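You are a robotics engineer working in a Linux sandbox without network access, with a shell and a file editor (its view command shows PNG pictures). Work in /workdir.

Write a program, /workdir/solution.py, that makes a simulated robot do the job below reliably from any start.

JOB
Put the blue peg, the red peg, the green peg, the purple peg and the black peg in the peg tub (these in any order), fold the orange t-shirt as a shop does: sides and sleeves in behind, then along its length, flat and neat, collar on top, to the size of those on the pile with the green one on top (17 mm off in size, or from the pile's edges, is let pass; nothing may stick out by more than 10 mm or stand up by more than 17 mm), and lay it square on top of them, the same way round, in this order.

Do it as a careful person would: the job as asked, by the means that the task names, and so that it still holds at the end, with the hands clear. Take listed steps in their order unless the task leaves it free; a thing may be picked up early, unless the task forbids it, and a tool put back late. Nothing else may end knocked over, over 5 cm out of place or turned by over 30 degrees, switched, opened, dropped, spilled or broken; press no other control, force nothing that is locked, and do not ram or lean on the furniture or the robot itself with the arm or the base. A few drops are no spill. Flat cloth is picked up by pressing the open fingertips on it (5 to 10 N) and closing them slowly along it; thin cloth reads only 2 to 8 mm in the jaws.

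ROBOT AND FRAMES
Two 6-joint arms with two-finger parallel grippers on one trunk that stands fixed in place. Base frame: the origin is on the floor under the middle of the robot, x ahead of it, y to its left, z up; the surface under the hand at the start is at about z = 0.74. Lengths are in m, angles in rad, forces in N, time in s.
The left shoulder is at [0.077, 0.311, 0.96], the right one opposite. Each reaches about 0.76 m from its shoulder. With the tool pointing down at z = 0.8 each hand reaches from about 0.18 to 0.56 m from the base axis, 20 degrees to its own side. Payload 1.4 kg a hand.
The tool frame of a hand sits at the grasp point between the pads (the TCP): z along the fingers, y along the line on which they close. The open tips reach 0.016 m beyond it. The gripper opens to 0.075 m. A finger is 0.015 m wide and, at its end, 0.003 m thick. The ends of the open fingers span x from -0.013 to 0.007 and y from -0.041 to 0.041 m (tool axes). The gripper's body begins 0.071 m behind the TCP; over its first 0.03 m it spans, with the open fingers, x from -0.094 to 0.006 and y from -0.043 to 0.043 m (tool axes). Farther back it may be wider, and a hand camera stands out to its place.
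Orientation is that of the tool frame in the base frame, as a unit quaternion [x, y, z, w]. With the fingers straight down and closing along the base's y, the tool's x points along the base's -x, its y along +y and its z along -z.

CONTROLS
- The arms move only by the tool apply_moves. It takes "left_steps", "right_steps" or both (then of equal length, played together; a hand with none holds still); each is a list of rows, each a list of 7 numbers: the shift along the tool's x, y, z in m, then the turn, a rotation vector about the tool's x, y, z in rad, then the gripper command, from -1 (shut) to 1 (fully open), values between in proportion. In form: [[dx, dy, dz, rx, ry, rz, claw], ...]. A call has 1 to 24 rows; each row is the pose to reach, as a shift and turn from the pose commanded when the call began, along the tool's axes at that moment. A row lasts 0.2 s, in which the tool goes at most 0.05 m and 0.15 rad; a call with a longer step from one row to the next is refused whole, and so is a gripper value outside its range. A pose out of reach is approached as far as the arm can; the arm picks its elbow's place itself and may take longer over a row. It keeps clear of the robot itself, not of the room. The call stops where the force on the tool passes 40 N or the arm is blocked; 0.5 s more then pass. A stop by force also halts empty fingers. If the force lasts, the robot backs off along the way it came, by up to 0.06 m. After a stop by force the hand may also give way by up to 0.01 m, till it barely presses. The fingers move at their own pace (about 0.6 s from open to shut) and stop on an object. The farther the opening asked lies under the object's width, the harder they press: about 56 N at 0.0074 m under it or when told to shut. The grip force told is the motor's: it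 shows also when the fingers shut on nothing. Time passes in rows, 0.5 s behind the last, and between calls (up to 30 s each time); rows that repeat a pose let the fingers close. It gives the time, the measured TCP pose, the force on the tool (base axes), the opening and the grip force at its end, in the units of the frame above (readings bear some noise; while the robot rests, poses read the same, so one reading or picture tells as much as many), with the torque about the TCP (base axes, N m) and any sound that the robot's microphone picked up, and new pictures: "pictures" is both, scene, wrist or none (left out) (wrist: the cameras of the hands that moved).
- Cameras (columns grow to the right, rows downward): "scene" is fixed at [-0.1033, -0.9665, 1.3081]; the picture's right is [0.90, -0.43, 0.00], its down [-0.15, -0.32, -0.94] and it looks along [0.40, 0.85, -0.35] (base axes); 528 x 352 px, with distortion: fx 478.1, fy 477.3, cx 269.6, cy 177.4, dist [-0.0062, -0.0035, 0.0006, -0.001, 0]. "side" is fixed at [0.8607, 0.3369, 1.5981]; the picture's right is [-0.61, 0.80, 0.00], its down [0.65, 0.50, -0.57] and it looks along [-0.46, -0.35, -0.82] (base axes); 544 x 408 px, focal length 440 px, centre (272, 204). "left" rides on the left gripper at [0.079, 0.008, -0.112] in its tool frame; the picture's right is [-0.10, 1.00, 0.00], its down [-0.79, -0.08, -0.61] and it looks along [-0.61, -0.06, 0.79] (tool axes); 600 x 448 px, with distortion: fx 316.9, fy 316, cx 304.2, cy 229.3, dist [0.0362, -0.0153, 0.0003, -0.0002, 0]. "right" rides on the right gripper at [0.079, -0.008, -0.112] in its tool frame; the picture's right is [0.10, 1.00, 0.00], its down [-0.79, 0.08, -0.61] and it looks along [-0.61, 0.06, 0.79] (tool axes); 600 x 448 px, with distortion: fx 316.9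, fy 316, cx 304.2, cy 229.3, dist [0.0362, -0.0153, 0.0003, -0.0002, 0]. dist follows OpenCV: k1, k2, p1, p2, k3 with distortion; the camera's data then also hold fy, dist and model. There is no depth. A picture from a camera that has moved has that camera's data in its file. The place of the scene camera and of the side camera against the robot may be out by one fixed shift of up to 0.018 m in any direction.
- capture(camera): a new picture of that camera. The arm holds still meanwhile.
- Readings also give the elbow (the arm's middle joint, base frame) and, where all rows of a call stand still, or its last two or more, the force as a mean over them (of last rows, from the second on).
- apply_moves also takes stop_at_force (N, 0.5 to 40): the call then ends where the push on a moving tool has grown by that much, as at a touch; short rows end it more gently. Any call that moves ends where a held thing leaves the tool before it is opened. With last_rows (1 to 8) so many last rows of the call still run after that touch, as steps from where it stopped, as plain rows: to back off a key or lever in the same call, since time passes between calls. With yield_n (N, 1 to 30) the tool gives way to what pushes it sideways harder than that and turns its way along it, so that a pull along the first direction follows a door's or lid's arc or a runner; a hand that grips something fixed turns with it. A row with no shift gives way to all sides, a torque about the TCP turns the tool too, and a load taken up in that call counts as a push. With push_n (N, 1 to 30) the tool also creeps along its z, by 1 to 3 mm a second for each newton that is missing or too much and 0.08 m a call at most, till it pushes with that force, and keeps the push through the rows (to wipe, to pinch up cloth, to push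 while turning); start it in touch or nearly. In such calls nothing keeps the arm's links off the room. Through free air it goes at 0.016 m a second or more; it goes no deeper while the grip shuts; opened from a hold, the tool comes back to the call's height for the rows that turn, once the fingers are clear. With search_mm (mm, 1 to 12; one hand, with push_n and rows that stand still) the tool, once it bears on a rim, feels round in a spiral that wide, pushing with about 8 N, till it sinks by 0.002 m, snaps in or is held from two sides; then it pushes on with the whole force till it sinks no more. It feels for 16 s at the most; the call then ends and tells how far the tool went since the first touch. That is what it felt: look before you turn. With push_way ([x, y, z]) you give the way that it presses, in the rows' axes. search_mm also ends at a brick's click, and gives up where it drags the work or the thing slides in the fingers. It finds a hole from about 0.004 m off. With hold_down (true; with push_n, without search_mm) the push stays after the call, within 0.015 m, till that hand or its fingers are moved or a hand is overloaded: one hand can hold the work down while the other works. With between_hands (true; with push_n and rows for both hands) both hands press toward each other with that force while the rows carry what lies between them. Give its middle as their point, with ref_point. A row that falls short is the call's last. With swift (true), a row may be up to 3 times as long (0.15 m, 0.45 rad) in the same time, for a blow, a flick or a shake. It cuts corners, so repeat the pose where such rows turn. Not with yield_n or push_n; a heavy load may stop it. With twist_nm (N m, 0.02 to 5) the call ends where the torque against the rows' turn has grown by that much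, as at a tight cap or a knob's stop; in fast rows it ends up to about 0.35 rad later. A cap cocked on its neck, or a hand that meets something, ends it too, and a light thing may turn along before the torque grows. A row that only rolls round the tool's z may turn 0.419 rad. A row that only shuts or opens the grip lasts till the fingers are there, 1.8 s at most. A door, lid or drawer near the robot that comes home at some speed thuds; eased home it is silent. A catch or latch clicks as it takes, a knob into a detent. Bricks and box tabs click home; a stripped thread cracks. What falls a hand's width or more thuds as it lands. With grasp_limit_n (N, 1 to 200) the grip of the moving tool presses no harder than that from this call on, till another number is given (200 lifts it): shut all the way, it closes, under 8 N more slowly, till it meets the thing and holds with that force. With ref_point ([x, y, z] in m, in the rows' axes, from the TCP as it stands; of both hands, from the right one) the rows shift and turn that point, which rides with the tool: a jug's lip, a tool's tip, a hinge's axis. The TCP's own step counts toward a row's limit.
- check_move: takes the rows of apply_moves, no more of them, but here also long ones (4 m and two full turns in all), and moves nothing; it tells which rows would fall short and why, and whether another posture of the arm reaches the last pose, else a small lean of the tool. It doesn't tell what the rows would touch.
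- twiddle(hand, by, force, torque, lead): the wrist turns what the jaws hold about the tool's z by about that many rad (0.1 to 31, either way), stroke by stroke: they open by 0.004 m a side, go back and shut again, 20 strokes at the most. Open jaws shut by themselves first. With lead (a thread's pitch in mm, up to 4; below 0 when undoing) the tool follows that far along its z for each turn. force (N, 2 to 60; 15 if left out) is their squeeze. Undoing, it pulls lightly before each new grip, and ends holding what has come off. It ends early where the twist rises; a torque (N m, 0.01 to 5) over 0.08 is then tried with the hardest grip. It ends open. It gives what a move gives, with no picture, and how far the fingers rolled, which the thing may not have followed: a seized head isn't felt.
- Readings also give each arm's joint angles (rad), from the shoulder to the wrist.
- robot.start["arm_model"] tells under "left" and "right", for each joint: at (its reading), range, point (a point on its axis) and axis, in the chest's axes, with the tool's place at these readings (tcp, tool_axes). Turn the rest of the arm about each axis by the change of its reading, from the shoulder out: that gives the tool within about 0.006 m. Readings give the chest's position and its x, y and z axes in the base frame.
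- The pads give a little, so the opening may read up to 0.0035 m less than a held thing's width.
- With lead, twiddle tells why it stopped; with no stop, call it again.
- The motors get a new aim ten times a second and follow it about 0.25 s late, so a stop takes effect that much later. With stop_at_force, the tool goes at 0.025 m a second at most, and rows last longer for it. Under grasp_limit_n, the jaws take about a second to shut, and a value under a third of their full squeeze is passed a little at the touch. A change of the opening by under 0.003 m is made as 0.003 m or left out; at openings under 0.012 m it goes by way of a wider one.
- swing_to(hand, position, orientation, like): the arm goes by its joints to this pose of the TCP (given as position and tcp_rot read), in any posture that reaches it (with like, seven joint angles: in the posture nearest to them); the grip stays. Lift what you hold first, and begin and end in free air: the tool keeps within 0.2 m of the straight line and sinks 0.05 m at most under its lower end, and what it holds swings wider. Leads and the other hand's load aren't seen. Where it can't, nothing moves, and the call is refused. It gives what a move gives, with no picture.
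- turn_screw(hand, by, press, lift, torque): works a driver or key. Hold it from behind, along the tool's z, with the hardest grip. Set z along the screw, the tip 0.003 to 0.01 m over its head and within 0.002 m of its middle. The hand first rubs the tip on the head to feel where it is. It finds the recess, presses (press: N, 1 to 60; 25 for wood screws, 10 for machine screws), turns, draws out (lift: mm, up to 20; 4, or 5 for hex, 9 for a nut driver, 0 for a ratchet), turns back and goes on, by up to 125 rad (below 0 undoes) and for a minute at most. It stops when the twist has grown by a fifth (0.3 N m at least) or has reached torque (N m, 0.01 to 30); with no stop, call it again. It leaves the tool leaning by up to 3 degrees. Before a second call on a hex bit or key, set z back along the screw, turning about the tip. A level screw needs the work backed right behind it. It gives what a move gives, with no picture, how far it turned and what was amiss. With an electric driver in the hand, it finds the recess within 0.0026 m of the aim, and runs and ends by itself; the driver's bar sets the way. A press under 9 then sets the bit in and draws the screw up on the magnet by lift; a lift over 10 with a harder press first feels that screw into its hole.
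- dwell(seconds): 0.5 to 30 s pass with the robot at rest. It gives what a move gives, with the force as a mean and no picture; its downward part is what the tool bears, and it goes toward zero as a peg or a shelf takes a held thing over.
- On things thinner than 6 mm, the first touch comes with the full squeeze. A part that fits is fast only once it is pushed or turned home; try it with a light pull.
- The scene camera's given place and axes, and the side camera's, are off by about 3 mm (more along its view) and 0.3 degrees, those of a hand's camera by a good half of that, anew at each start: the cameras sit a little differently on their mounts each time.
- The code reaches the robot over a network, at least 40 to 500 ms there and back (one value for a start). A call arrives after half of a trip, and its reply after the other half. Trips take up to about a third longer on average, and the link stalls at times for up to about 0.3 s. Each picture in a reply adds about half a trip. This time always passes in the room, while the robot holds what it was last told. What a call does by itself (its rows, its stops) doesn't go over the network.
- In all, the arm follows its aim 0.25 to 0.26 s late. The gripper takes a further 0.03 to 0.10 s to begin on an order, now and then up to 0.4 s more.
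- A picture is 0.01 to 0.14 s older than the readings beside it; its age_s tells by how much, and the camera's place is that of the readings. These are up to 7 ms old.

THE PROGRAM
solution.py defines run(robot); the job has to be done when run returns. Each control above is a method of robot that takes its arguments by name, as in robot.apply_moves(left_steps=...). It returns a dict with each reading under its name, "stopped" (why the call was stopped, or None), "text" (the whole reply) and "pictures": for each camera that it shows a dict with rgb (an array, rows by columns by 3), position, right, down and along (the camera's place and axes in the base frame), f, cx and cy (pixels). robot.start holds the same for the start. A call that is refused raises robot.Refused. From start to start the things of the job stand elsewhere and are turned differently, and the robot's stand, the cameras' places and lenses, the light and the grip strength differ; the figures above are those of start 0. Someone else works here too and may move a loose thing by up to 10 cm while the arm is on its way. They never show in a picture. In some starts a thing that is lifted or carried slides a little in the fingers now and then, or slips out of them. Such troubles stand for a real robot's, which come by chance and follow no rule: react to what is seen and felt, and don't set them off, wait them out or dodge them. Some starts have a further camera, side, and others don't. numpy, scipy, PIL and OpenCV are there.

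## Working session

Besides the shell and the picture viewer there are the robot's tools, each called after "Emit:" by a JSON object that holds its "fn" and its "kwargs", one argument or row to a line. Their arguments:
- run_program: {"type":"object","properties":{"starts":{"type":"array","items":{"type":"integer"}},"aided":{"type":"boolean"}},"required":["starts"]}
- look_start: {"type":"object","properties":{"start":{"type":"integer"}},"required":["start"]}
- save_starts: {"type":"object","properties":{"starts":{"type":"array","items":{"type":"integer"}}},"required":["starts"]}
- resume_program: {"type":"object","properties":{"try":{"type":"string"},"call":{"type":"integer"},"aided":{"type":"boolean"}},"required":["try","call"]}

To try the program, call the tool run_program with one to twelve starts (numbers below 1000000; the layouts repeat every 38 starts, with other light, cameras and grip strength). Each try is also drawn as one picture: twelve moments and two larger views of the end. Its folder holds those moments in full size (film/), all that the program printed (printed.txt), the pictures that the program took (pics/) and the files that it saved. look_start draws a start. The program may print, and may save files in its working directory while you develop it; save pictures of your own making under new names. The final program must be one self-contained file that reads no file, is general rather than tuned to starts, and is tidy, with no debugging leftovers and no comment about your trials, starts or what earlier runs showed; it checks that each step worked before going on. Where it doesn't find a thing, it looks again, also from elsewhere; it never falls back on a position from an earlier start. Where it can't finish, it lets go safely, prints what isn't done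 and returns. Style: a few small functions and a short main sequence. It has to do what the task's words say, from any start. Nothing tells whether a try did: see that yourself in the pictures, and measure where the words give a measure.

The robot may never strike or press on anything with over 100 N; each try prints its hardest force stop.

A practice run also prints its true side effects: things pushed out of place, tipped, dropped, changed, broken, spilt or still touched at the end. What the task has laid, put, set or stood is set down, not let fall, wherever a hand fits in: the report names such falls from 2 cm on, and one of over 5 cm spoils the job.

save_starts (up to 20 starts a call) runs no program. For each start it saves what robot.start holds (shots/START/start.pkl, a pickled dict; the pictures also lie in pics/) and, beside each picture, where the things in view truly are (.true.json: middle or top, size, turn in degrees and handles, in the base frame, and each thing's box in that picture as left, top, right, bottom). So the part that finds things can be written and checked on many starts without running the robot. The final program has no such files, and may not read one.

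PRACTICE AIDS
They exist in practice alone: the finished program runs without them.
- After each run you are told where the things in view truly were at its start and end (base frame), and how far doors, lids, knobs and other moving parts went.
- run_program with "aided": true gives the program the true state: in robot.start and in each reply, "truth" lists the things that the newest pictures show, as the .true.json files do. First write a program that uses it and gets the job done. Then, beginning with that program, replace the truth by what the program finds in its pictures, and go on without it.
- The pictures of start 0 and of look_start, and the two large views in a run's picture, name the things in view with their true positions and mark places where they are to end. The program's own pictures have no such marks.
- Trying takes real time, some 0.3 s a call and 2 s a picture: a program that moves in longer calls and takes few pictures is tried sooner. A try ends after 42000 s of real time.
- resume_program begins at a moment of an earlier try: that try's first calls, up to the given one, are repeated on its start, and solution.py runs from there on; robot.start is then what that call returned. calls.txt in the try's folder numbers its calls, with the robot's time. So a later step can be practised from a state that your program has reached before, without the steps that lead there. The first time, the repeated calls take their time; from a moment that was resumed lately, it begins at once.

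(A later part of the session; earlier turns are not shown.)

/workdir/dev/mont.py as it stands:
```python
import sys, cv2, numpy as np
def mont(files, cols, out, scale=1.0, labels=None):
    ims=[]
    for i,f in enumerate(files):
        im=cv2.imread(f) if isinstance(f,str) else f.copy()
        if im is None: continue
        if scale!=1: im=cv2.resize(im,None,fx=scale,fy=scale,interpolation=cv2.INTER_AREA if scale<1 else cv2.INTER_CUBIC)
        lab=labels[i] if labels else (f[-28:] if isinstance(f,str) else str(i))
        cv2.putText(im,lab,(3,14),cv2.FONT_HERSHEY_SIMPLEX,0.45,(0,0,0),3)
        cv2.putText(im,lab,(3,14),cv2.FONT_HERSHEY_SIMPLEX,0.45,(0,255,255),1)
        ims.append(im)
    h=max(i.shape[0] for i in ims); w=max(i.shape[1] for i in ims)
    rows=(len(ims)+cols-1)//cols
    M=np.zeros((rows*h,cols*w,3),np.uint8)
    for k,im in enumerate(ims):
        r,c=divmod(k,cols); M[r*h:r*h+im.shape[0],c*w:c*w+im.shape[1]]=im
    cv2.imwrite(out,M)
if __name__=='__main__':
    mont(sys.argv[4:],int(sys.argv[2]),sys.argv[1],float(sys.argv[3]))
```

View /workdir/dev/side0.png

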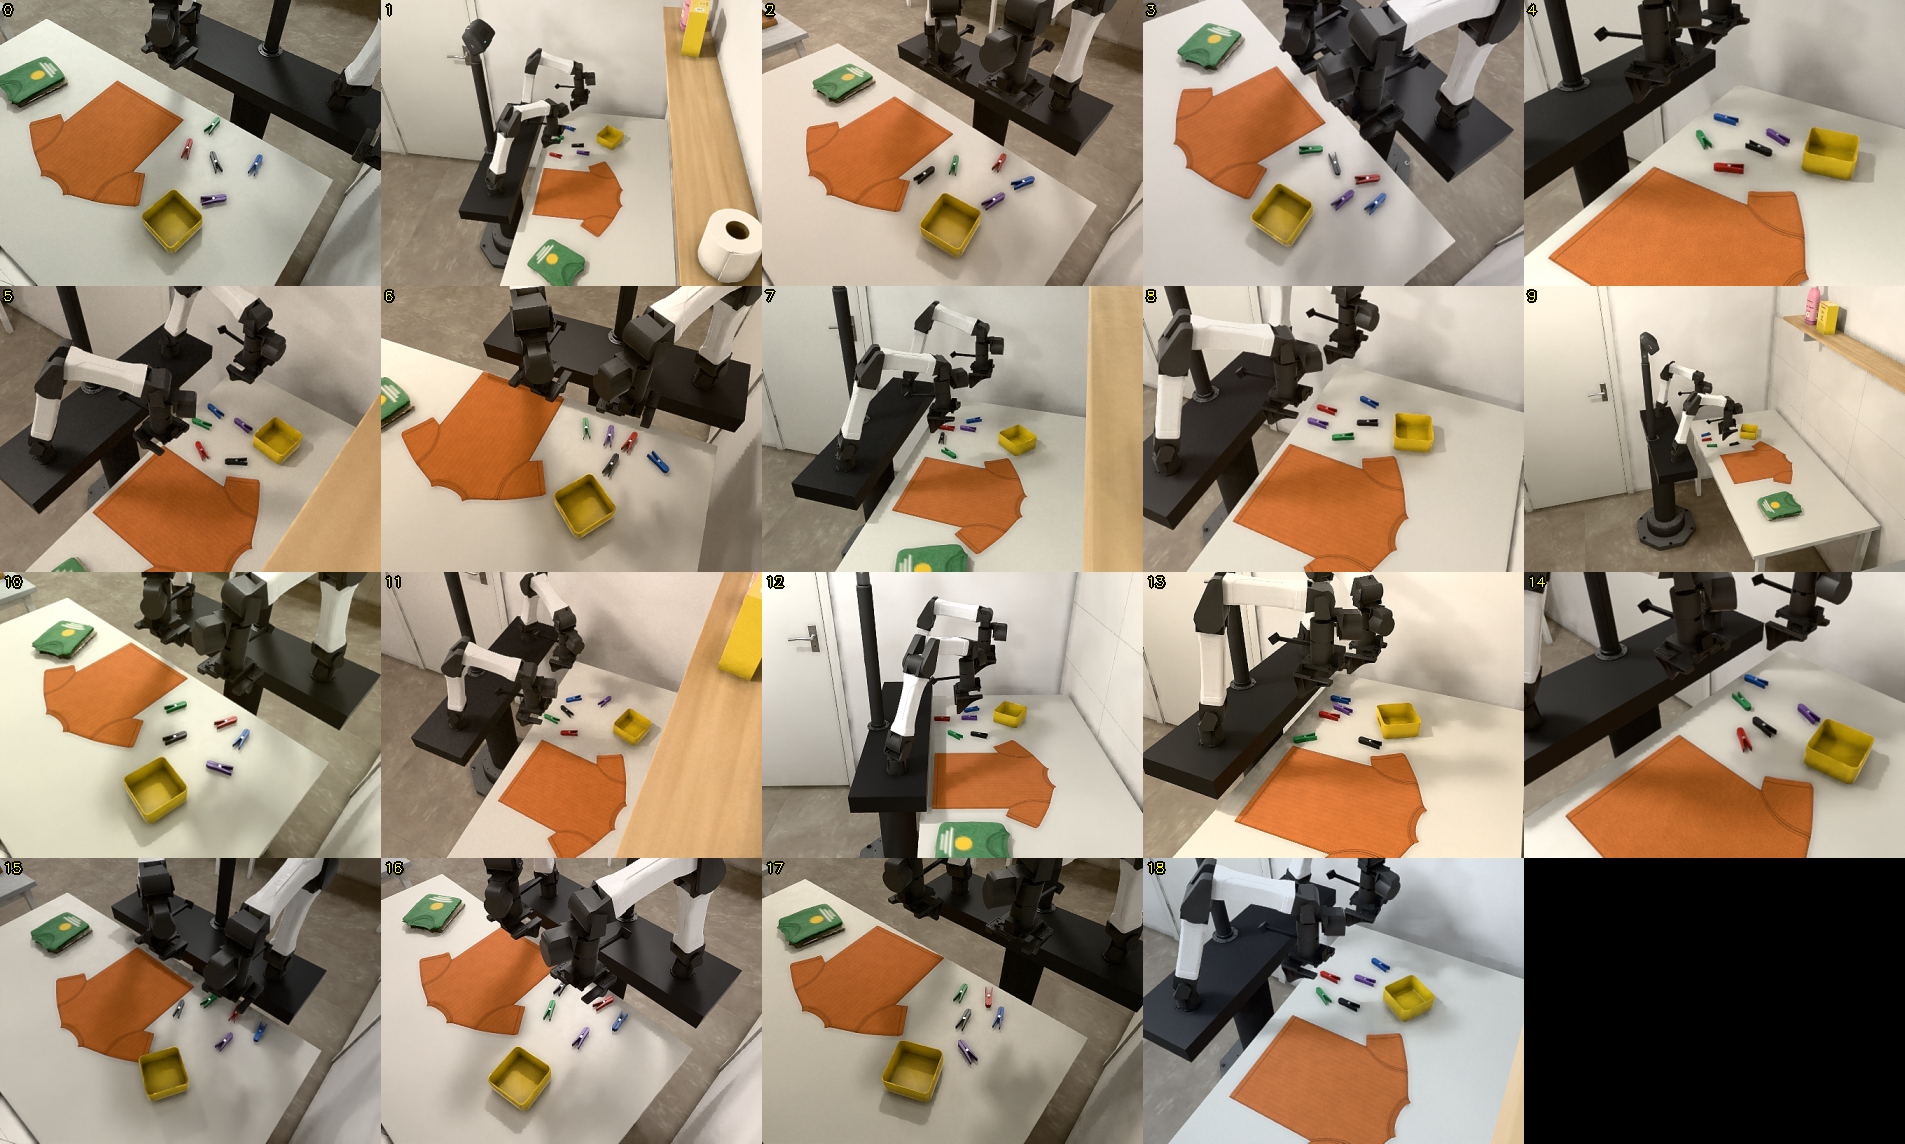

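View /workdir/dev/side1.png

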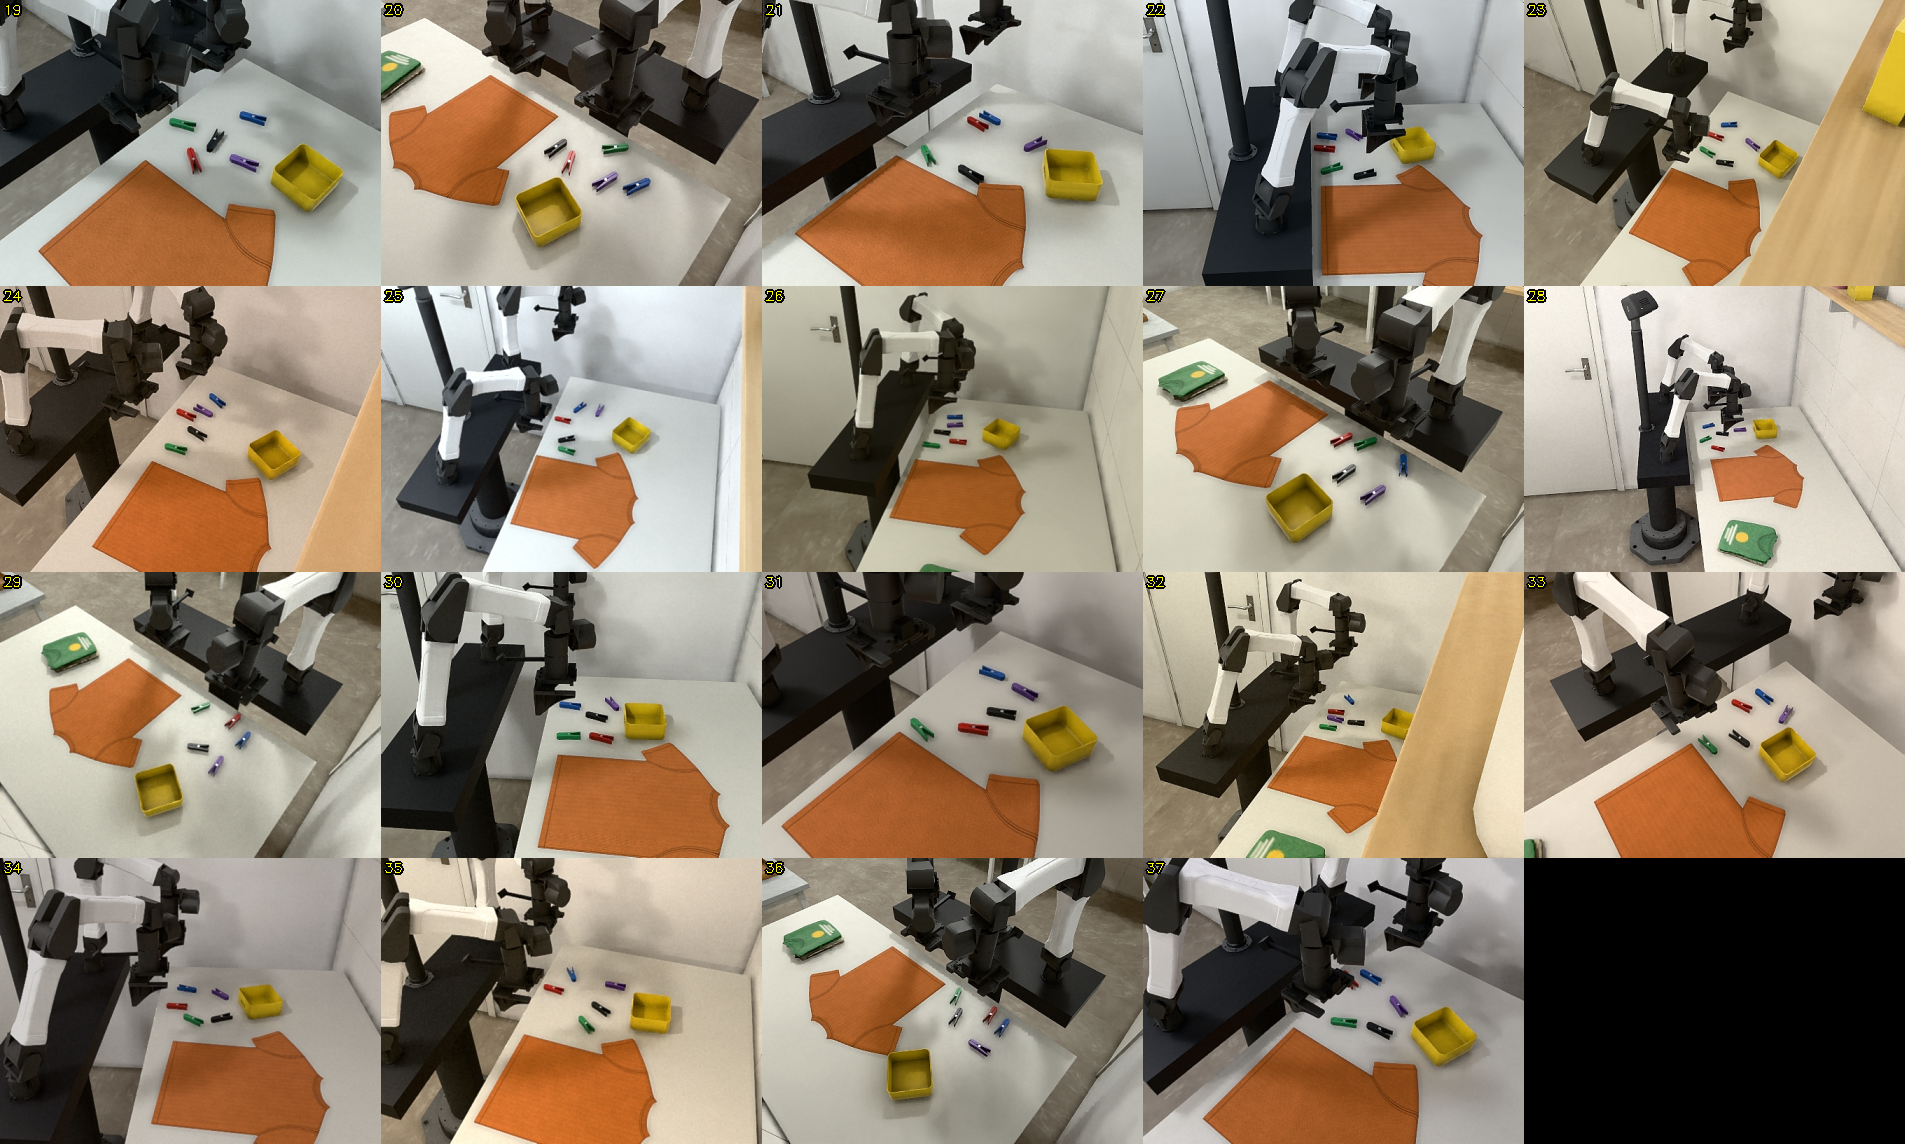

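```bash
cd /workdir; python3 - <<'E'
import pickle, json, glob, numpy as np
for i in range(38):
    s=pickle.load(open(f'shots/{i}/start.pkl','rb'))
    T={}
    for f in glob.glob(f'shots/{i}/pics/*.true.json'):
        for t in json.load(open(f))['things']: T[t['name']]=t
    sh=T['orange t-shirt']
    tub=T.get('peg tub',{})
    c=np.array(sh['own_corners'])
    print(i,'tub',tub.get('top',tub.get('centre')),tub.get('yaw'),' shirt',[c[:2] for c in sh['own_corners']],sh['neck'], 'w %.3f %.3f'%(np.linalg.norm(c[0]-c[1]),np.linalg.norm(c[2]-c[3])), [k for k in T if 'peg' not in k and 'orange' not in k])
    if i in(1,2): print(T)
E
python3 - <<'E'
import sys; sys.path.insert(0,'/workdir/dev')
from mont import mont
r=range(0,20)
mont([f'/workdir/shots/{i}/pics/000_scene.png' for i in r],5,f'/workdir/dev/scene0.png',0.7,[str(i) for i in r])
E
```

```text
0 tub [0.652, 0.103, 0.744] 171.0  shirt [[0.336, -0.442], [0.333, -0.109], [0.679, -0.021], [0.682, -0.526]] [0.769, -0.273, 0.742] w 0.333 0.505 []
1 tub [0.584, 0.292, 0.77] -120.0  shirt [[0.241, -0.32], [0.234, 0.013], [0.579, 0.106], [0.589, -0.399]] [0.672, -0.145, 0.742] w 0.333 0.505 []
{'blue peg': {'name': 'blue peg', 'centre': [0.327, 0.371, 0.748], 'size': [0.076, 0.024, 0.016], 'yaw': -19.0, 'tilt': 0, 'foot_top_z': [0.74, 0.756], 'box': [300, -2, 343, 81]}, 'peg tub': {'name': 'peg tub', 'centre': [0.584, 0.292, 0.77], 'size': [0.125, 0.125, 0.06], 'yaw': -120.0, 'tilt': 0, 'foot_top_z': [0.74, 0.8], 'box': [227, 206, 344, 313]}, 'red peg': {'name': 'red peg', 'centre': [0.283, 0.116, 0.748], 'size': [0.076, 0.024, 0.016], 'yaw': -11.0, 'tilt': 0, 'foot_top_z': [0.74, 0.756], 'box': [-9, -3, 38, 66]}, 'green peg': {'name': 'green peg', 'centre': [0.274, 0.259, 0.748], 'size': [0.076, 0.024, 0.016], 'yaw': -143.0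, 'tilt': 0, 'foot_top_z': [0.74, 0.756], 'box': [177, -2, 215, 17]}, 'purple peg': {'name': 'purple peg', 'centre': [0.438, 0.16, 0.748], 'size': [0.076, 0.024, 0.016], 'yaw': -3.0, 'tilt': 0, 'foot_top_z': [0.74, 0.756], 'box': [118, 137, 167, 205]}, 'black peg': {'name': 'black peg', 'centre': [0.399, 0.219, 0.748], 'size': [0.076, 0.024, 0.016], 'yaw': 12.0, 'tilt': 0, 'foot_top_z': [0.74, 0.756], 'box': [149, 92, 212, 171]}, 'orange t-shirt': {'name': 'orange t-shirt', 'centre': [0.469, -0.149, 0.742], 'corners': [[0.241, -0.32, 0.742], [0.589, -0.399, 0.743], [0.579, 0.106, 0.743], [0.234, 0.013, 0.742]], 'top_z': 0.749, 'own_corners': [[0.241, -0.32, 0.742], [0.234, 0.013, 0.742], [0.579, 0.106, 0.743], [0.589, -0.399, 0.743]], 'lies_open': 1.0, 'neck': [0.672, -0.145, 0.742], 'box': [-9, 152, 154, 322]}}
2 tub [0.59, 0.294, 0.77] -78.0  shirt [[0.323, -0.283], [0.316, 0.05], [0.661, 0.142], [0.671, -0.362]] [0.754, -0.108, 0.742] w 0.333 0.504 []
{'blue peg': {'name': 'blue peg', 'centre': [0.325, 0.356, 0.748], 'size': [0.076, 0.024, 0.016], 'yaw': -26.0, 'tilt': 0, 'foot_top_z': [0.74, 0.756], 'box': [366, 46, 420, 125]}, 'peg tub': {'name': 'peg tub', 'centre': [0.59, 0.294, 0.77], 'size': [0.125, 0.125, 0.06], 'yaw': -78.0, 'tilt': 0, 'foot_top_z': [0.74, 0.8], 'box': [292, 224, 387, 313]}, 'red peg': {'name': 'red peg', 'centre': [0.311, 0.255, 0.748], 'size': [0.076, 0.024, 0.016], 'yaw': 12.0, 'tilt': 0, 'foot_top_z': [0.74, 0.756], 'box': [283, 38, 320, 119]}, 'green peg': {'name': 'green peg', 'centre': [0.422, 0.153, 0.748], 'size': [0.076, 0.024, 0.016], 'yaw': 32.0, 'tilt': 0, 'foot_top_z': [0.74, 0.756], 'box': [205, 150, 257, 202]}, 'purple peg': {'name': 'purple peg', 'centre': [0.44, 0.329, 0.748], 'size': [0.076, 0.024, 0.016], 'yaw': -15.0, 'tilt':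 0, 'foot_top_z': [0.74, 0.756], 'box': [347, 149, 379, 207]}, 'black peg': {'name': 'black peg', 'centre': [0.514, 0.11, 0.748], 'size': [0.076, 0.024, 0.016], 'yaw': -3.0, 'tilt': 0, 'foot_top_z': [0.74, 0.756], 'box': [227, 237, 230, 253]}, 'orange t-shirt': {'name': 'orange t-shirt', 'centre': [0.551, -0.112, 0.742], 'corners': [[0.323, -0.283, 0.742], [0.671, -0.362, 0.743], [0.661, 0.142, 0.743], [0.316, 0.05, 0.742]], 'top_z': 0.748, 'own_corners': [[0.323, -0.283, 0.742], [0.316, 0.05, 0.742], [0.661, 0.142, 0.743], [0.671, -0.362, 0.743]], 'lies_open': 1.0, 'neck': [0.754, -0.108, 0.742], 'box': [-9, 97, 258, 327]}}
3 tub [0.588, 0.239, 0.77] -67.0  shirt [[0.314, -0.299], [0.309, 0.034], [0.654, 0.125], [0.661, -0.38]] [0.746, -0.126, 0.742] w 0.333 0.505 []
4 tub [0.652, 0.186, 0.77] -79.0  shirt [[0.283, -0.397], [0.283, -0.064], [0.629, 0.022], [0.629, -0.482]] [0.717, -0.23, 0.742] w 0.333 0.504 []
5 tub [0.573, 0.256, 0.77] -97.0  shirt [[0.256, -0.32], [0.263, 0.013], [0.611, 0.091], [0.6, -0.413]] [0.694, -0.163, 0.742] w 0.333 0.504 []
6 tub [0.539, 0.09, 0.77] -126.0  shirt [[0.195, -0.446], [0.2, -0.113], [0.548, -0.033], [0.539, -0.538]] [0.632, -0.287, 0.742] w 0.333 0.505 []
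7 tub [0.617, 0.174, 0.77] -129.0  shirt [[0.251, -0.352], [0.258, -0.019], [0.606, 0.059], [0.595, -0.445]] [0.689, -0.195, 0.742] w 0.333 0.504 []
8 tub [0.629, 0.205, 0.77] -72.0  shirt [[0.262, -0.322], [0.263, 0.011], [0.61, 0.094], [0.607, -0.41]] [0.697, -0.158, 0.742] w 0.333 0.504 []
9 tub None None  shirt [[0.381, -0.496], [0.388, -0.163], [0.736, -0.085], [0.725, -0.589]] [0.819, -0.339, 0.742] w 0.333 0.504 []
10 tub [0.65, 0.173, 0.77] -101.0  shirt [[0.263, -0.419], [0.262, -0.086], [0.608, 0.002], [0.61, -0.503]] [0.697, -0.25, 0.742] w 0.333 0.505 []
11 tub [0.7, 0.05, 0.77] -107.0  shirt [[0.339, -0.486], [0.363, -0.154], [0.715, -0.093], [0.678, -0.597]] [0.784, -0.351, 0.742] w 0.333 0.505 []
12 tub [0.532, 0.241, 0.77] -123.0  shirt [[0.177, -0.364], [0.18, -0.031], [0.527, 0.052], [0.523, -0.453]] [0.613, -0.201, 0.742] w 0.333 0.505 []
13 tub [0.478, 0.123, 0.77] -59.0  shirt [[0.21, -0.44], [0.201, -0.107], [0.544, -0.012], [0.559, -0.516]] [0.64, -0.261, 0.742] w 0.333 0.504 []
14 tub [0.584, 0.183, 0.77] -82.0  shirt [[0.249, -0.352], [0.246, -0.019], [0.592, 0.069], [0.594, -0.435]] [0.682, -0.183, 0.742] w 0.333 0.504 []
15 tub [0.537, 0.226, 0.77] -122.0  shirt [[0.189, -0.265], [0.202, 0.068], [0.551, 0.14], [0.532, -0.364]] [0.63, -0.115, 0.742] w 0.333 0.504 []
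16 tub [0.614, 0.169, 0.77] -80.0  shirt [[0.227, -0.413], [0.198, -0.081], [0.535, 0.035], [0.579, -0.468]] [0.645, -0.209, 0.742] w 0.333 0.505 []
17 tub [0.694, 0.048, 0.77] -68.0  shirt [[0.32, -0.517], [0.296, -0.185], [0.636, -0.075], [0.671, -0.578]] [0.741, -0.32, 0.742] w 0.333 0.504 []
18 tub [0.606, 0.103, 0.77] -121.0  shirt [[0.295, -0.451], [0.296, -0.118], [0.642, -0.032], [0.642, -0.537]] [0.73, -0.284, 0.742] w 0.333 0.505 []
19 tub [0.656, 0.11, 0.77] -94.0  shirt [[0.325, -0.44], [0.314, -0.108], [0.657, -0.01], [0.674, -0.514]] [0.754, -0.259, 0.742] w 0.332 0.504 []
20 tub [0.535, 0.185, 0.77] -110.0  shirt [[0.266, -0.366], [0.261, -0.033], [0.606, 0.058], [0.613, -0.447]] [0.698, -0.193, 0.742] w 0.333 0.505 []
21 tub [0.618, 0.227, 0.77] -58.0  shirt [[0.211, -0.298], [0.198, 0.034], [0.541, 0.134], [0.561, -0.371]] [0.639, -0.115, 0.742] w 0.332 0.505 []
22 tub [0.52, 0.131, 0.77] -77.0  shirt [[0.185, -0.369], [0.191, -0.036], [0.538, 0.044], [0.53, -0.46]] [0.622, -0.21, 0.742] w 0.333 0.504 []
23 tub [0.68, 0.114, 0.744] 167.0  shirt [[0.319, -0.454], [0.297, -0.122], [0.637, -0.014], [0.67, -0.517]] [0.741, -0.26, 0.742] w 0.333 0.504 []
24 tub [0.707, 0.121, 0.77] -116.0  shirt [[0.388, -0.413], [0.368, -0.081], [0.708, 0.026], [0.739, -0.478]] [0.811, -0.221, 0.742] w 0.333 0.505 []
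25 tub [0.662, 0.175, 0.744] 152.0  shirt [[0.312, -0.355], [0.295, -0.022], [0.637, 0.081], [0.662, -0.423]] [0.738, -0.167, 0.742] w 0.333 0.505 []
26 tub [0.541, 0.076, 0.77] -118.0  shirt [[0.214, -0.467], [0.213, -0.134], [0.559, -0.048], [0.558, -0.552]] [0.648, -0.3, 0.742] w 0.333 0.504 []
27 tub [0.512, 0.18, 0.77] -98.0  shirt [[0.183, -0.369], [0.18, -0.036], [0.525, 0.053], [0.53, -0.451]] [0.616, -0.198, 0.742] w 0.333 0.504 []
28 tub [0.636, 0.053, 0.77] -90.0  shirt [[0.293, -0.506], [0.286, -0.173], [0.63, -0.079], [0.641, -0.584]] [0.724, -0.33, 0.742] w 0.333 0.505 []
29 tub [0.619, 0.186, 0.77] -121.0  shirt [[0.275, -0.367], [0.278, -0.034], [0.625, 0.049], [0.621, -0.456]] [0.711, -0.204, 0.742] w 0.333 0.505 []
30 tub [0.611, 0.067, 0.77] -89.0  shirt [[0.337, -0.421], [0.348, -0.088], [0.697, -0.014], [0.68, -0.518]] [0.777, -0.269, 0.742] w 0.333 0.504 []
31 tub [0.611, 0.075, 0.77] -116.0  shirt [[0.274, -0.455], [0.285, -0.122], [0.635, -0.048], [0.616, -0.552]] [0.714, -0.304, 0.742] w 0.333 0.504 []
32 tub [0.62, 0.234, 0.77] -102.0  shirt [[0.256, -0.287], [0.255, 0.046], [0.601, 0.133], [0.602, -0.372]] [0.69, -0.12, 0.742] w 0.333 0.505 []
33 tub [0.551, 0.042, 0.77] -94.0  shirt [[0.327, -0.493], [0.332, -0.16], [0.679, -0.078], [0.673, -0.583]] [0.764, -0.332, 0.742] w 0.333 0.505 []
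34 tub [0.656, 0.251, 0.77] -74.0  shirt [[0.342, -0.284], [0.366, 0.048], [0.718, 0.109], [0.681, -0.395]] [0.787, -0.15, 0.742] w 0.333 0.505 []
35 tub [0.703, 0.163, 0.744] -173.0  shirt [[0.319, -0.36], [0.328, -0.027], [0.677, 0.05], [0.663, -0.455]] [0.758, -0.205, 0.742] w 0.333 0.505 []
36 tub [0.602, 0.181, 0.77] -129.0  shirt [[0.257, -0.347], [0.258, -0.014], [0.603, 0.072], [0.604, -0.433]] [0.692, -0.18, 0.742] w 0.333 0.505 []
37 tub [0.587, 0.158, 0.77] -111.0  shirt [[0.261, -0.396], [0.241, -0.063], [0.582, 0.043], [0.612, -0.461]] [0.684, -0.204, 0.742] w 0.334 0.505 []
```

View /workdir/dev/scene0.png

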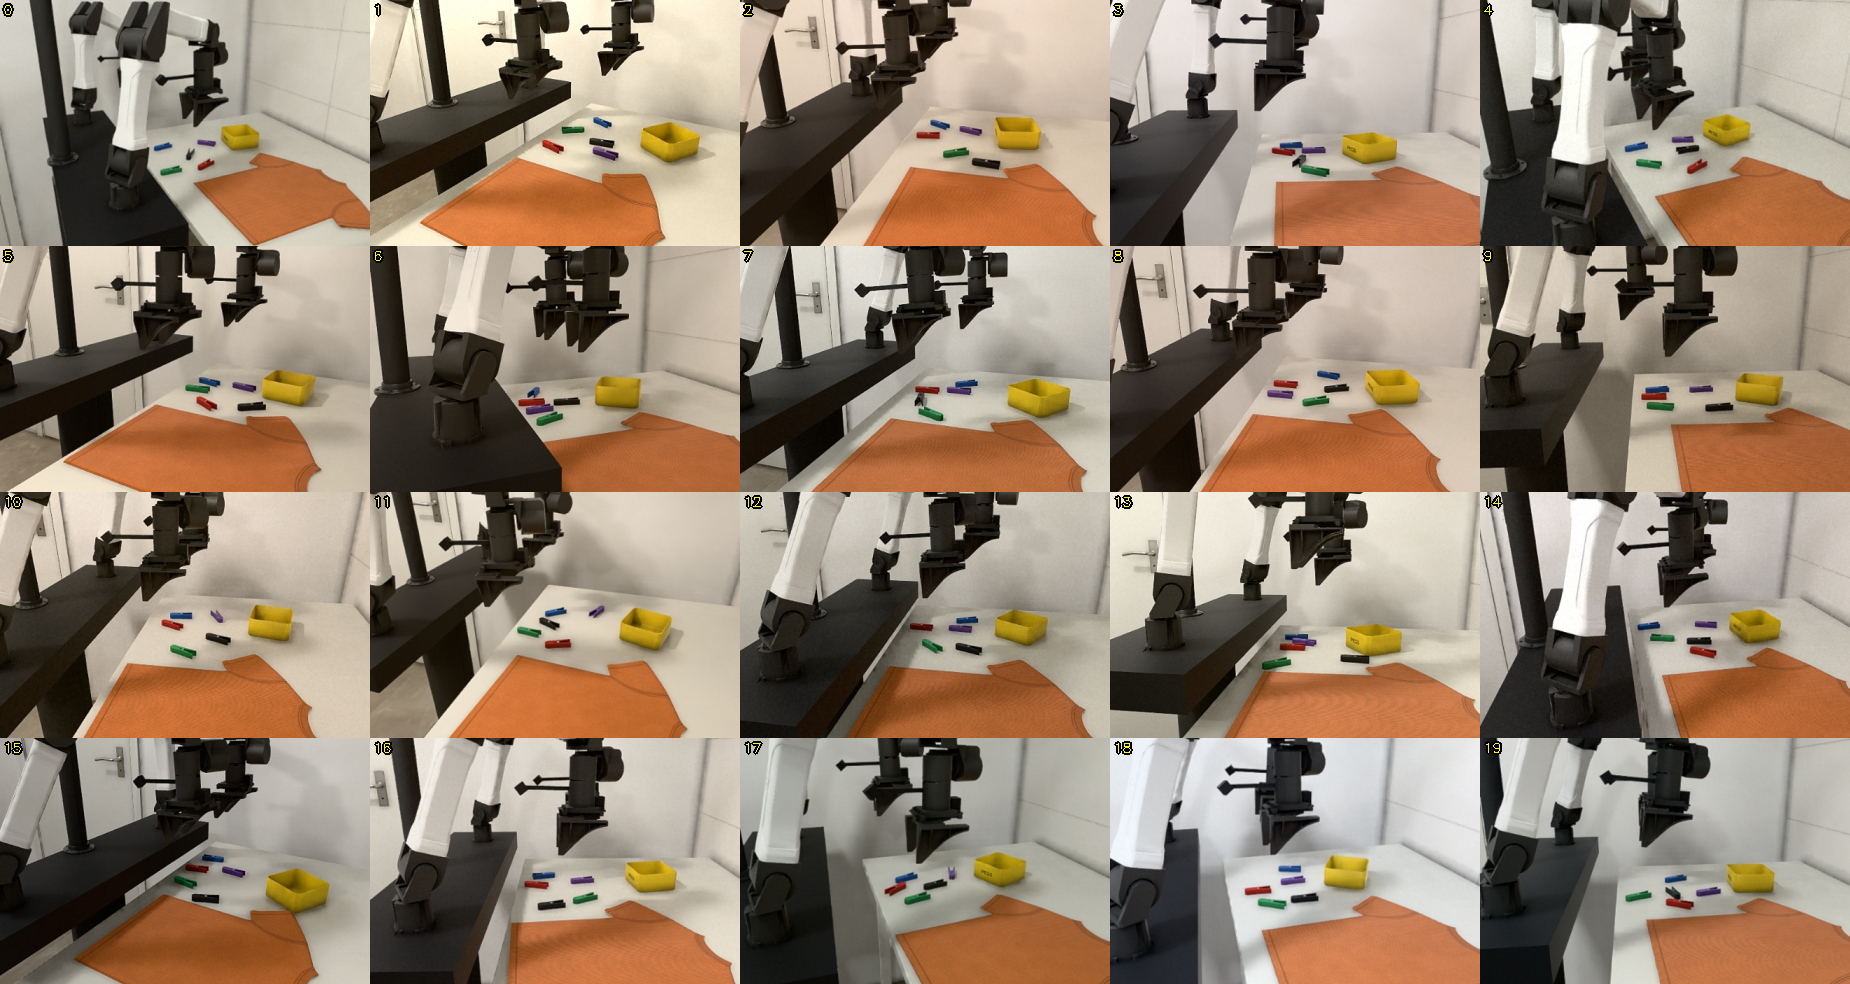

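```bash
cd /workdir; cat > dev/geo.py <<'E'
import numpy as np, cv2, pickle, json, glob
def load(i):
    s=pickle.load(open(f'/workdir/shots/{i}/start.pkl','rb'))
    T={}
    for f in glob.glob(f'/workdir/shots/{i}/pics/*.true.json'):
        for t in json.load(open(f))['things']: T[t['name']]=t
    return s,T
def K(p): return np.array([[p['f'],0,p['cx']],[0,p.get('fy',p['f']),p['cy']],[0,0,1]],float)
def D(p): return np.array(p.get('dist',np.zeros(5)),float)
def RC(p): return np.array([p['right'],p['down'],p['along']],float).T
def proj(p,X):
    X=(np.atleast_2d(X)-np.array(p['position']))@RC(p)
    return cv2.projectPoints(X.reshape(-1,1,3),np.zeros(3),np.zeros(3),K(p),D(p))[0].reshape(-1,2)
def back(p,uv,z):
    n=cv2.undistortPoints(np.array(uv,float).reshape(-1,1,2),K(p),D(p)).reshape(-1,2)
    d=np.c_[n,np.ones(len(n))]@RC(p).T
    o=np.array(p['position'])
    return o+d*((z-o[2])/d[:,2])[:,None]
def ortho(p,z=0.742,x=(0.1,0.9),y=(-1.0,0.5),res=0.002):
    xs=np.arange(x[1],x[0],-res); ys=np.arange(y[1],y[0],-res)
    X,Y=np.meshgrid(xs,ys,indexing='ij')
    P=np.c_[X.ravel(),Y.ravel(),np.full(X.size,z)]
    C=(P-np.array(p['position']))@RC(p)
    bad=(C[:,2]<0.02)|(np.hypot(C[:,0],C[:,1])>1.3*C[:,2])
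    n=C[:,:2]/np.maximum(C[:,2:],1e-3); r2=(n**2).sum(1); d=D(p)
    n=n*(1+d[0]*r2+d[1]*r2*r2)[:,None]
    uv=n*[p['f'],p.get('fy',p['f'])]+[p['cx'],p['cy']]
    uv[bad]=-10
    uv=uv.reshape(*X.shape,2).astype(np.float32)
    return cv2.remap(p['rgb'][...,::-1].copy(),uv[...,0],uv[...,1],cv2.INTER_LINEAR)
E
python3 - <<'E'
import sys; sys.path.insert(0,'/workdir/dev')
from geo import *
from mont import mont
ims=[];L=[]
for i in range(38):
    s,T=load(i); p=s['pictures']['side']
    hsv=cv2.cvtColor(p['rgb'],cv2.COLOR_RGB2HSV)
    m=((hsv[...,0]>45)&(hsv[...,0]<85)&(hsv[...,1]>70)).astype(np.uint8)
    n,l,st,_=cv2.connectedComponentsWithStats(m)
    k=1+np.argmax(st[1:,4])
    v,u=np.nonzero(l==k)
    P=back(p,np.c_[u,v],0.765)
    if P[:,1].mean()>-0.3: continue
    r=cv2.minAreaRect((P[:,:2]*1000).astype(np.float32))
    edge=u.min()==0 or v.max()==p['rgb'].shape[0]-1
    c=np.array(T['orange t-shirt']['own_corners']); h=(c[0]+c[1])/2
    print(i,np.round(r[0]),np.round(r[1]),round(r[2]),'cut' if edge else '','hem',h[:2].round(3),'dist %.3f'%np.hypot(r[0][0]/1000-.06,r[0][1]/1000+.3))
    if not edge: ims.append(ortho(p,0.742,res=0.0025)); L.append(str(i))
mont(ims[:12],3,'/workdir/dev/o.png',1,L)
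E
```

```text
0 [ 530. -695.] [188. 219.] 78 cut hem [ 0.334 -0.276] dist 0.614
1 [ 408. -573.] [186. 221.] 64 cut hem [ 0.238 -0.154] dist 0.442
2 [ 430. -511.] [215. 184.] 5  hem [ 0.32  -0.116] dist 0.426
3 [ 480. -544.] [214. 180.] 31  hem [ 0.312 -0.132] dist 0.486
5 [ 344. -463.] [94. 37.] 38 cut hem [ 0.26  -0.154] dist 0.327
6 [ 429. -660.] [198.  90.] 42 cut hem [ 0.198 -0.28 ] dist 0.516
7 [ 463. -517.] [218. 100.] 17 cut hem [ 0.254 -0.186] dist 0.457
9 [ 563. -759.] [216. 192.] 2  hem [ 0.384 -0.33 ] dist 0.681
10 [ 447. -633.] [222. 183.] 25  hem [ 0.262 -0.252] dist 0.510
12 [ 315. -515.] [140. 226.] 89 cut hem [ 0.178 -0.198] dist 0.334
15 [ 352. -606.] [213. 186.] 3  hem [ 0.196 -0.098] dist 0.423
16 [ 402. -701.] [221. 185.] 30  hem [ 0.213 -0.247] dist 0.527
17 [ 487. -738.] [196. 222.] 77  hem [ 0.308 -0.351] dist 0.611
20 [ 504. -626.] [192. 102.] 14 cut hem [ 0.264 -0.2  ] dist 0.551
26 [ 425. -649.] [110.  24.] 11 cut hem [ 0.214 -0.3  ] dist 0.505
27 [ 410. -593.] [211. 191.] 5  hem [ 0.182 -0.202] dist 0.457
28 [ 380. -754.] [195. 220.] 64  hem [ 0.29 -0.34] dist 0.555
29 [ 420. -589.] [183. 212.] 75  hem [ 0.276 -0.2  ] dist 0.462
32 [ 447. -492.] [230.  98.] 21 cut hem [ 0.256 -0.12 ] dist 0.432
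33 [ 357. -677.] [25. 51.] 74 cut hem [ 0.33  -0.326] dist 0.480
36 [ 486. -649.] [197. 216.] 88  hem [ 0.258 -0.18 ] dist 0.550
```

View /workdir/dev/o.png

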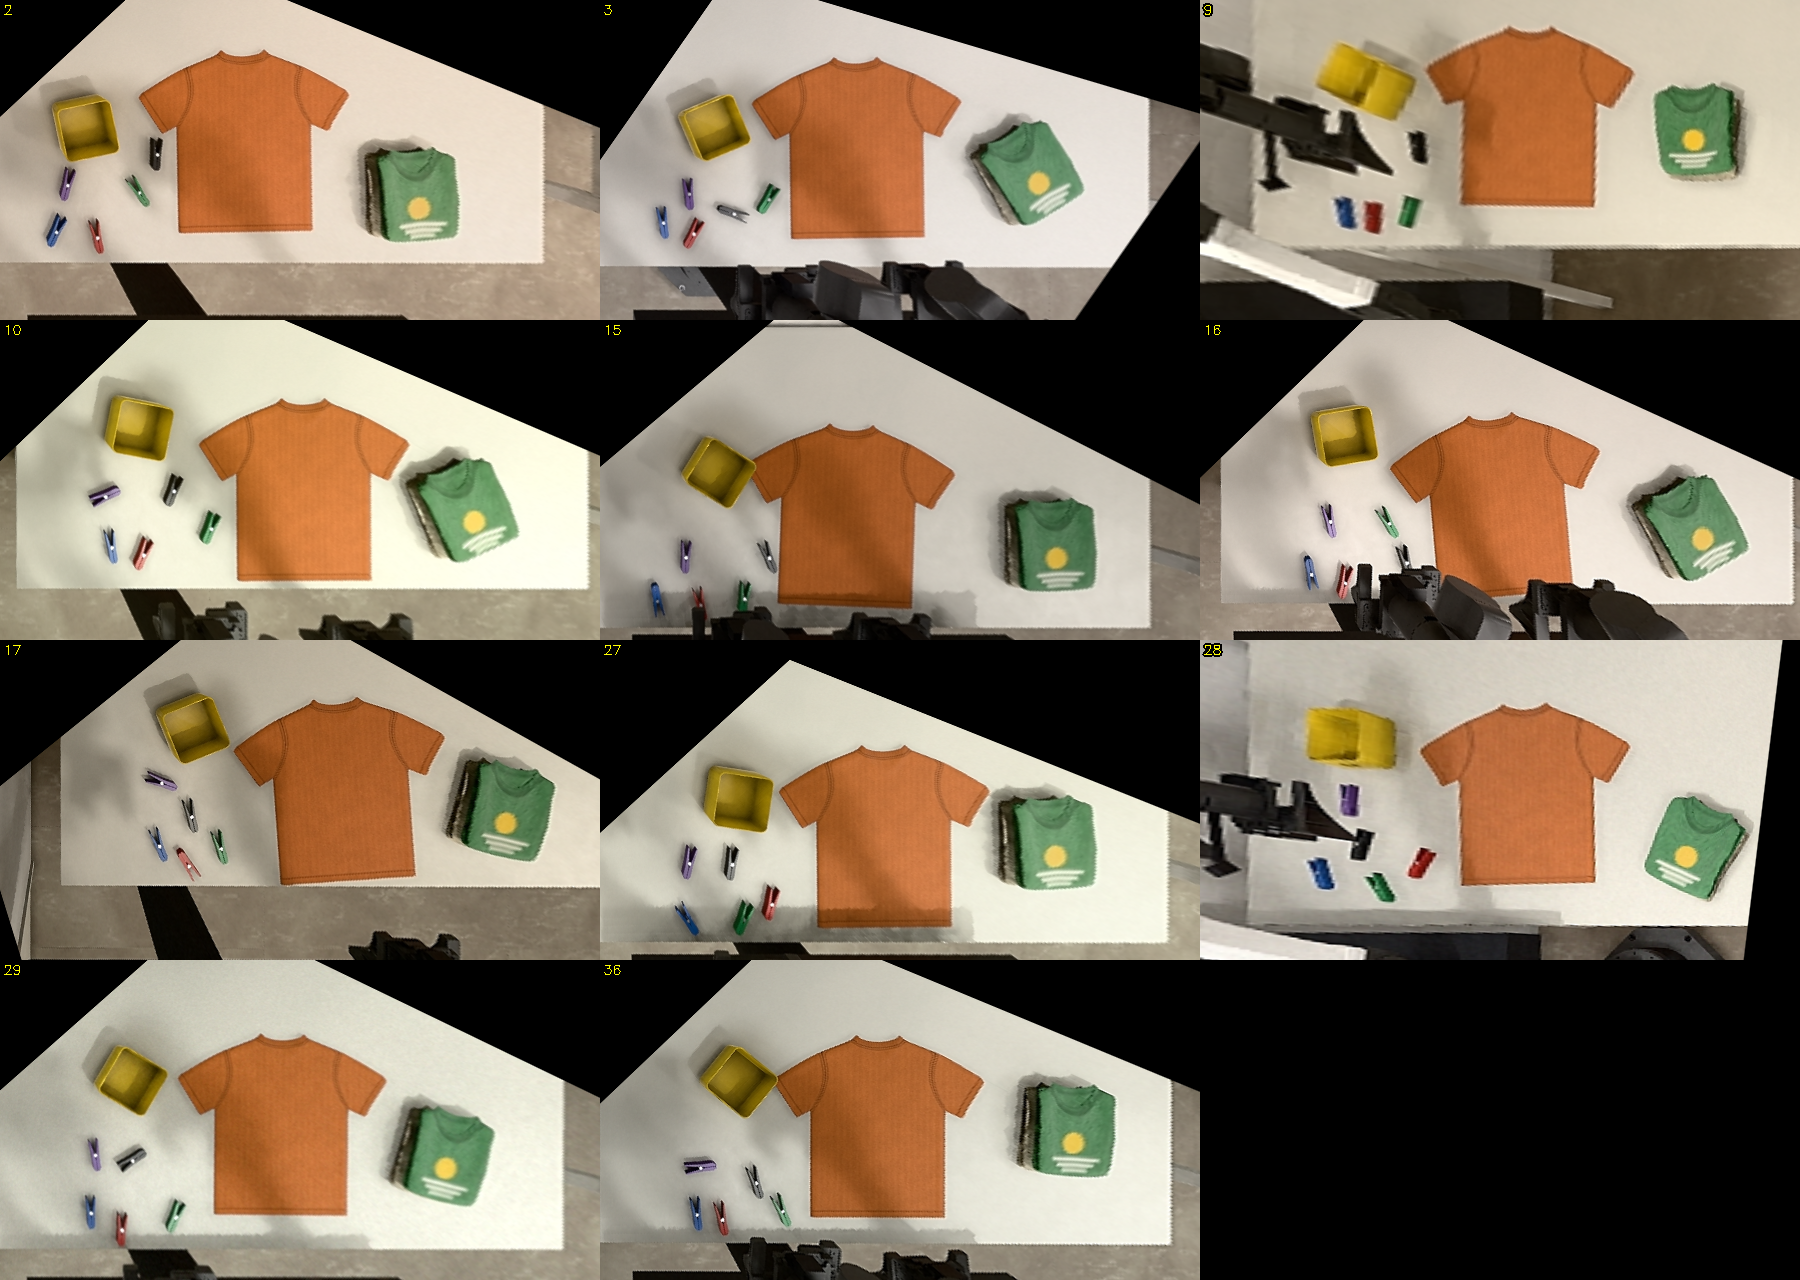

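Emit:
{"fn": "look_start", "kwargs": {
  "start": 2
}}

```text
t: 0.0
left_position: [0.3009, 0.2607, 1.0087]
left_tcp_rot: [0.003, 1.0, 0.007, 0.007]
left_contact_force: [0.0, 0.4, -0.1]
left_wrist_torque: [0.01, 0.01, -0.05]
left_opening: 0.075
left_gripper_force: 0.0
left_joint angles: [0.147, 0.052, 0.0, 1.655, 1.422, 1.587, 0.14]
left_elbow: [0.0939, 0.2952, 1.2241]
right_position: [0.272, 0.0005, 0.9543]
right_tcp_rot: [-0.009, 1.0, 0.005, 0.005]
right_contact_force: [-0.9, 0.5, 1.7]
right_wrist_torque: [0.04, -0.03, 0.0]
right_opening: 0.075
right_gripper_force: 0.0
right_joint angles: [0.867, 0.471, 0.0, 1.34, 1.314, 1.573, 0.848]
right_elbow: [0.1499, -0.1929, 1.1951]
chest position: [-0.0001, 0.0001, 0.9601]
chest axes: [[1.0, -0.0004, 0.0], [0.0004, 1.0, 0.0], [0.0, 0.0, 1.0]]
pictures: runs/003_start2/pics/000_scene.png, runs/003_start2/pics/000_right.png, runs/003_start2/pics/000_left.png, runs/003_start2/pics/000_side.png
```

View /workdir/runs/003_start2/pics/000_side.png

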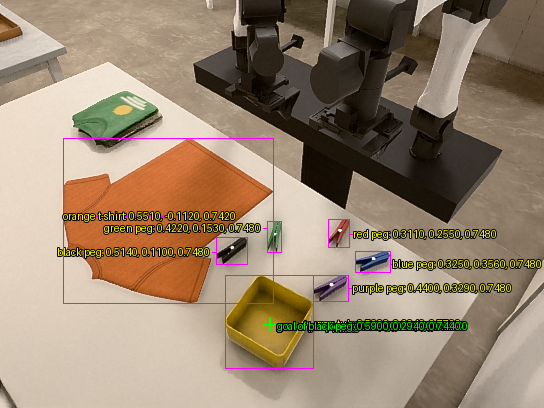

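```bash
cd /workdir; cat > dev/kin.py <<'E'
import numpy as np, pickle
from scipy.spatial.transform import Rotation as Rot
from scipy.optimize import least_squares
class Kin:
    def __init__(s,start,side):
        m=start['arm_model'][side]; idx=[0,1,3,4,5,6]
        s.at=np.array(m['at'])[idx]; s.rng=np.array(m['range'])[idx]
        s.pt=np.array(m['point'])[idx]; s.ax=np.array(m['axis'])[idx]; s.ax/=np.linalg.norm(s.ax,axis=1)[:,None]
        s.tcp=np.array(m['tcp']); s.R=np.array(m['tool_axes']).T
        s.c=np.array(start['chest position'])
    def fk(s,q):
        p=s.tcp.copy();R=s.R.copy()
        for j in range(5,-1,-1):
            r=Rot.from_rotvec(s.ax[j]*(q[j]-s.at[j])).as_matrix()
            p=s.pt[j]+r@(p-s.pt[j]);R=r@R
        return p+s.c,R
    def ik(s,p,R,q0=None):
        def f(q):
            a,b=s.fk(q); return np.r_[a-p,0.3*Rot.from_matrix(b@R.T).as_rotvec()]
        q0=np.clip(s.at if q0 is None else q0,s.rng[:,0]+1e-3,s.rng[:,1]-1e-3)
        r=least_squares(f,q0,bounds=(s.rng[:,0],s.rng[:,1]))
        return r.x,np.linalg.norm(r.fun)
DOWN=np.diag([-1.,1,-1])
def ori(yaw,tilt=0,az=None):
    az=yaw if az is None else az
    return Rot.from_rotvec(-tilt*np.array([-np.sin(az),np.cos(az),0])).as_matrix()@Rot.from_euler('z',yaw).as_matrix()@DOWN
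E
python3 - <<'E'
import sys; sys.path.insert(0,'/workdir/dev')
from kin import *
s=pickle.load(open('/workdir/shots/0/start.pkl','rb'))
k=Kin(s,'right')
print(k.fk(k.at))
for z in (0.755,0.85,0.95,1.1):
  for tilt in (-30,-15,0,15,30,45,60,90):
    out=[]
    for yaw in (0,90,115):
        R=ori(np.radians(yaw),np.radians(tilt),0)
        ok=[];q=None
        for x in np.arange(0.1,0.9,0.01):
            qq,e=k.ik(np.array([x,-0.3,z]),R,np.array([0,0.8,1.2,1,1.57,-np.radians(yaw)]))
            if e<1e-3: ok.append(x)
        out.append((round(float(min(ok)),2),round(float(max(ok)),2)) if ok else None)
    print(z,tilt,out)
E
```

```text
(array([ 0.3034, -0.1375,  0.9845]), array([[-0.9999, -0.0107, -0.0017],
       [-0.0107,  0.9998,  0.0178],
       [ 0.0016,  0.0178, -0.9998]]))
0.755 -30 [(0.1, 0.41), (0.1, 0.45), (0.1, 0.46)]
0.755 -15 [(0.1, 0.49), (0.1, 0.52), (0.11, 0.54)]
0.755 0 [(0.12, 0.55), (0.15, 0.59), (0.17, 0.61)]
0.755 15 [(0.18, 0.61), (0.22, 0.65), (0.24, 0.67)]
0.755 30 [(0.25, 0.67), (0.28, 0.71), (0.3, 0.73)]
0.755 45 [(0.31, 0.73), (0.1, 0.76), (0.1, 0.77)]
0.755 60 [(0.38, 0.78), (0.1, 0.79), (0.1, 0.8)]
0.755 90 [(0.64, 0.81), (0.1, 0.79), (0.1, 0.78)]
0.85 -30 [(0.1, 0.37), (0.1, 0.39), (0.1, 0.4)]
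0.85 -15 [(0.1, 0.46), (0.1, 0.49), (0.1, 0.51)]
0.85 0 [(0.1, 0.53), (0.1, 0.57), (0.1, 0.59)]
0.85 15 [(0.1, 0.59), (0.1, 0.64), (0.1, 0.66)]
0.85 30 [(0.13, 0.66), (0.1, 0.7), (0.1, 0.72)]
0.85 45 [(0.2, 0.72), (0.1, 0.76), (0.1, 0.77)]
0.85 60 [(0.34, 0.78), (0.1, 0.8), (0.1, 0.81)]
0.85 90 [(0.59, 0.83), (0.1, 0.82), (0.1, 0.81)]
0.95 -30 [(0.1, 0.23), None, None]
0.95 -15 [(0.1, 0.36), (0.14, 0.38), (0.17, 0.39)]
0.95 0 [(0.1, 0.47), (0.12, 0.52), (0.14, 0.54)]
0.95 15 [(0.1, 0.56), (0.13, 0.6), (0.14, 0.62)]
0.95 30 [(0.1, 0.63), (0.15, 0.67), (0.17, 0.69)]
0.95 45 [(0.13, 0.69), (0.18, 0.74), (0.19, 0.75)]
0.95 60 [(0.22, 0.76), (0.2, 0.79), (0.21, 0.8)]
0.95 90 [(0.4, 0.83), (0.12, 0.83), (0.1, 0.83)]
1.1 -30 [None, None, None]
1.1 -15 [None, None, None]
1.1 0 [None, None, None]
1.1 15 [None, (0.31, 0.42), (0.31, 0.46)]
1.1 30 [(0.18, 0.52), (0.21, 0.58), (0.22, 0.6)]
1.1 45 [(0.13, 0.6), (0.21, 0.66), (0.22, 0.68)]
1.1 60 [(0.1, 0.68), (0.13, 0.73), (0.23, 0.75)]
1.1 90 [(0.24, 0.8), (0.23, 0.81), (0.27, 0.82)]
```

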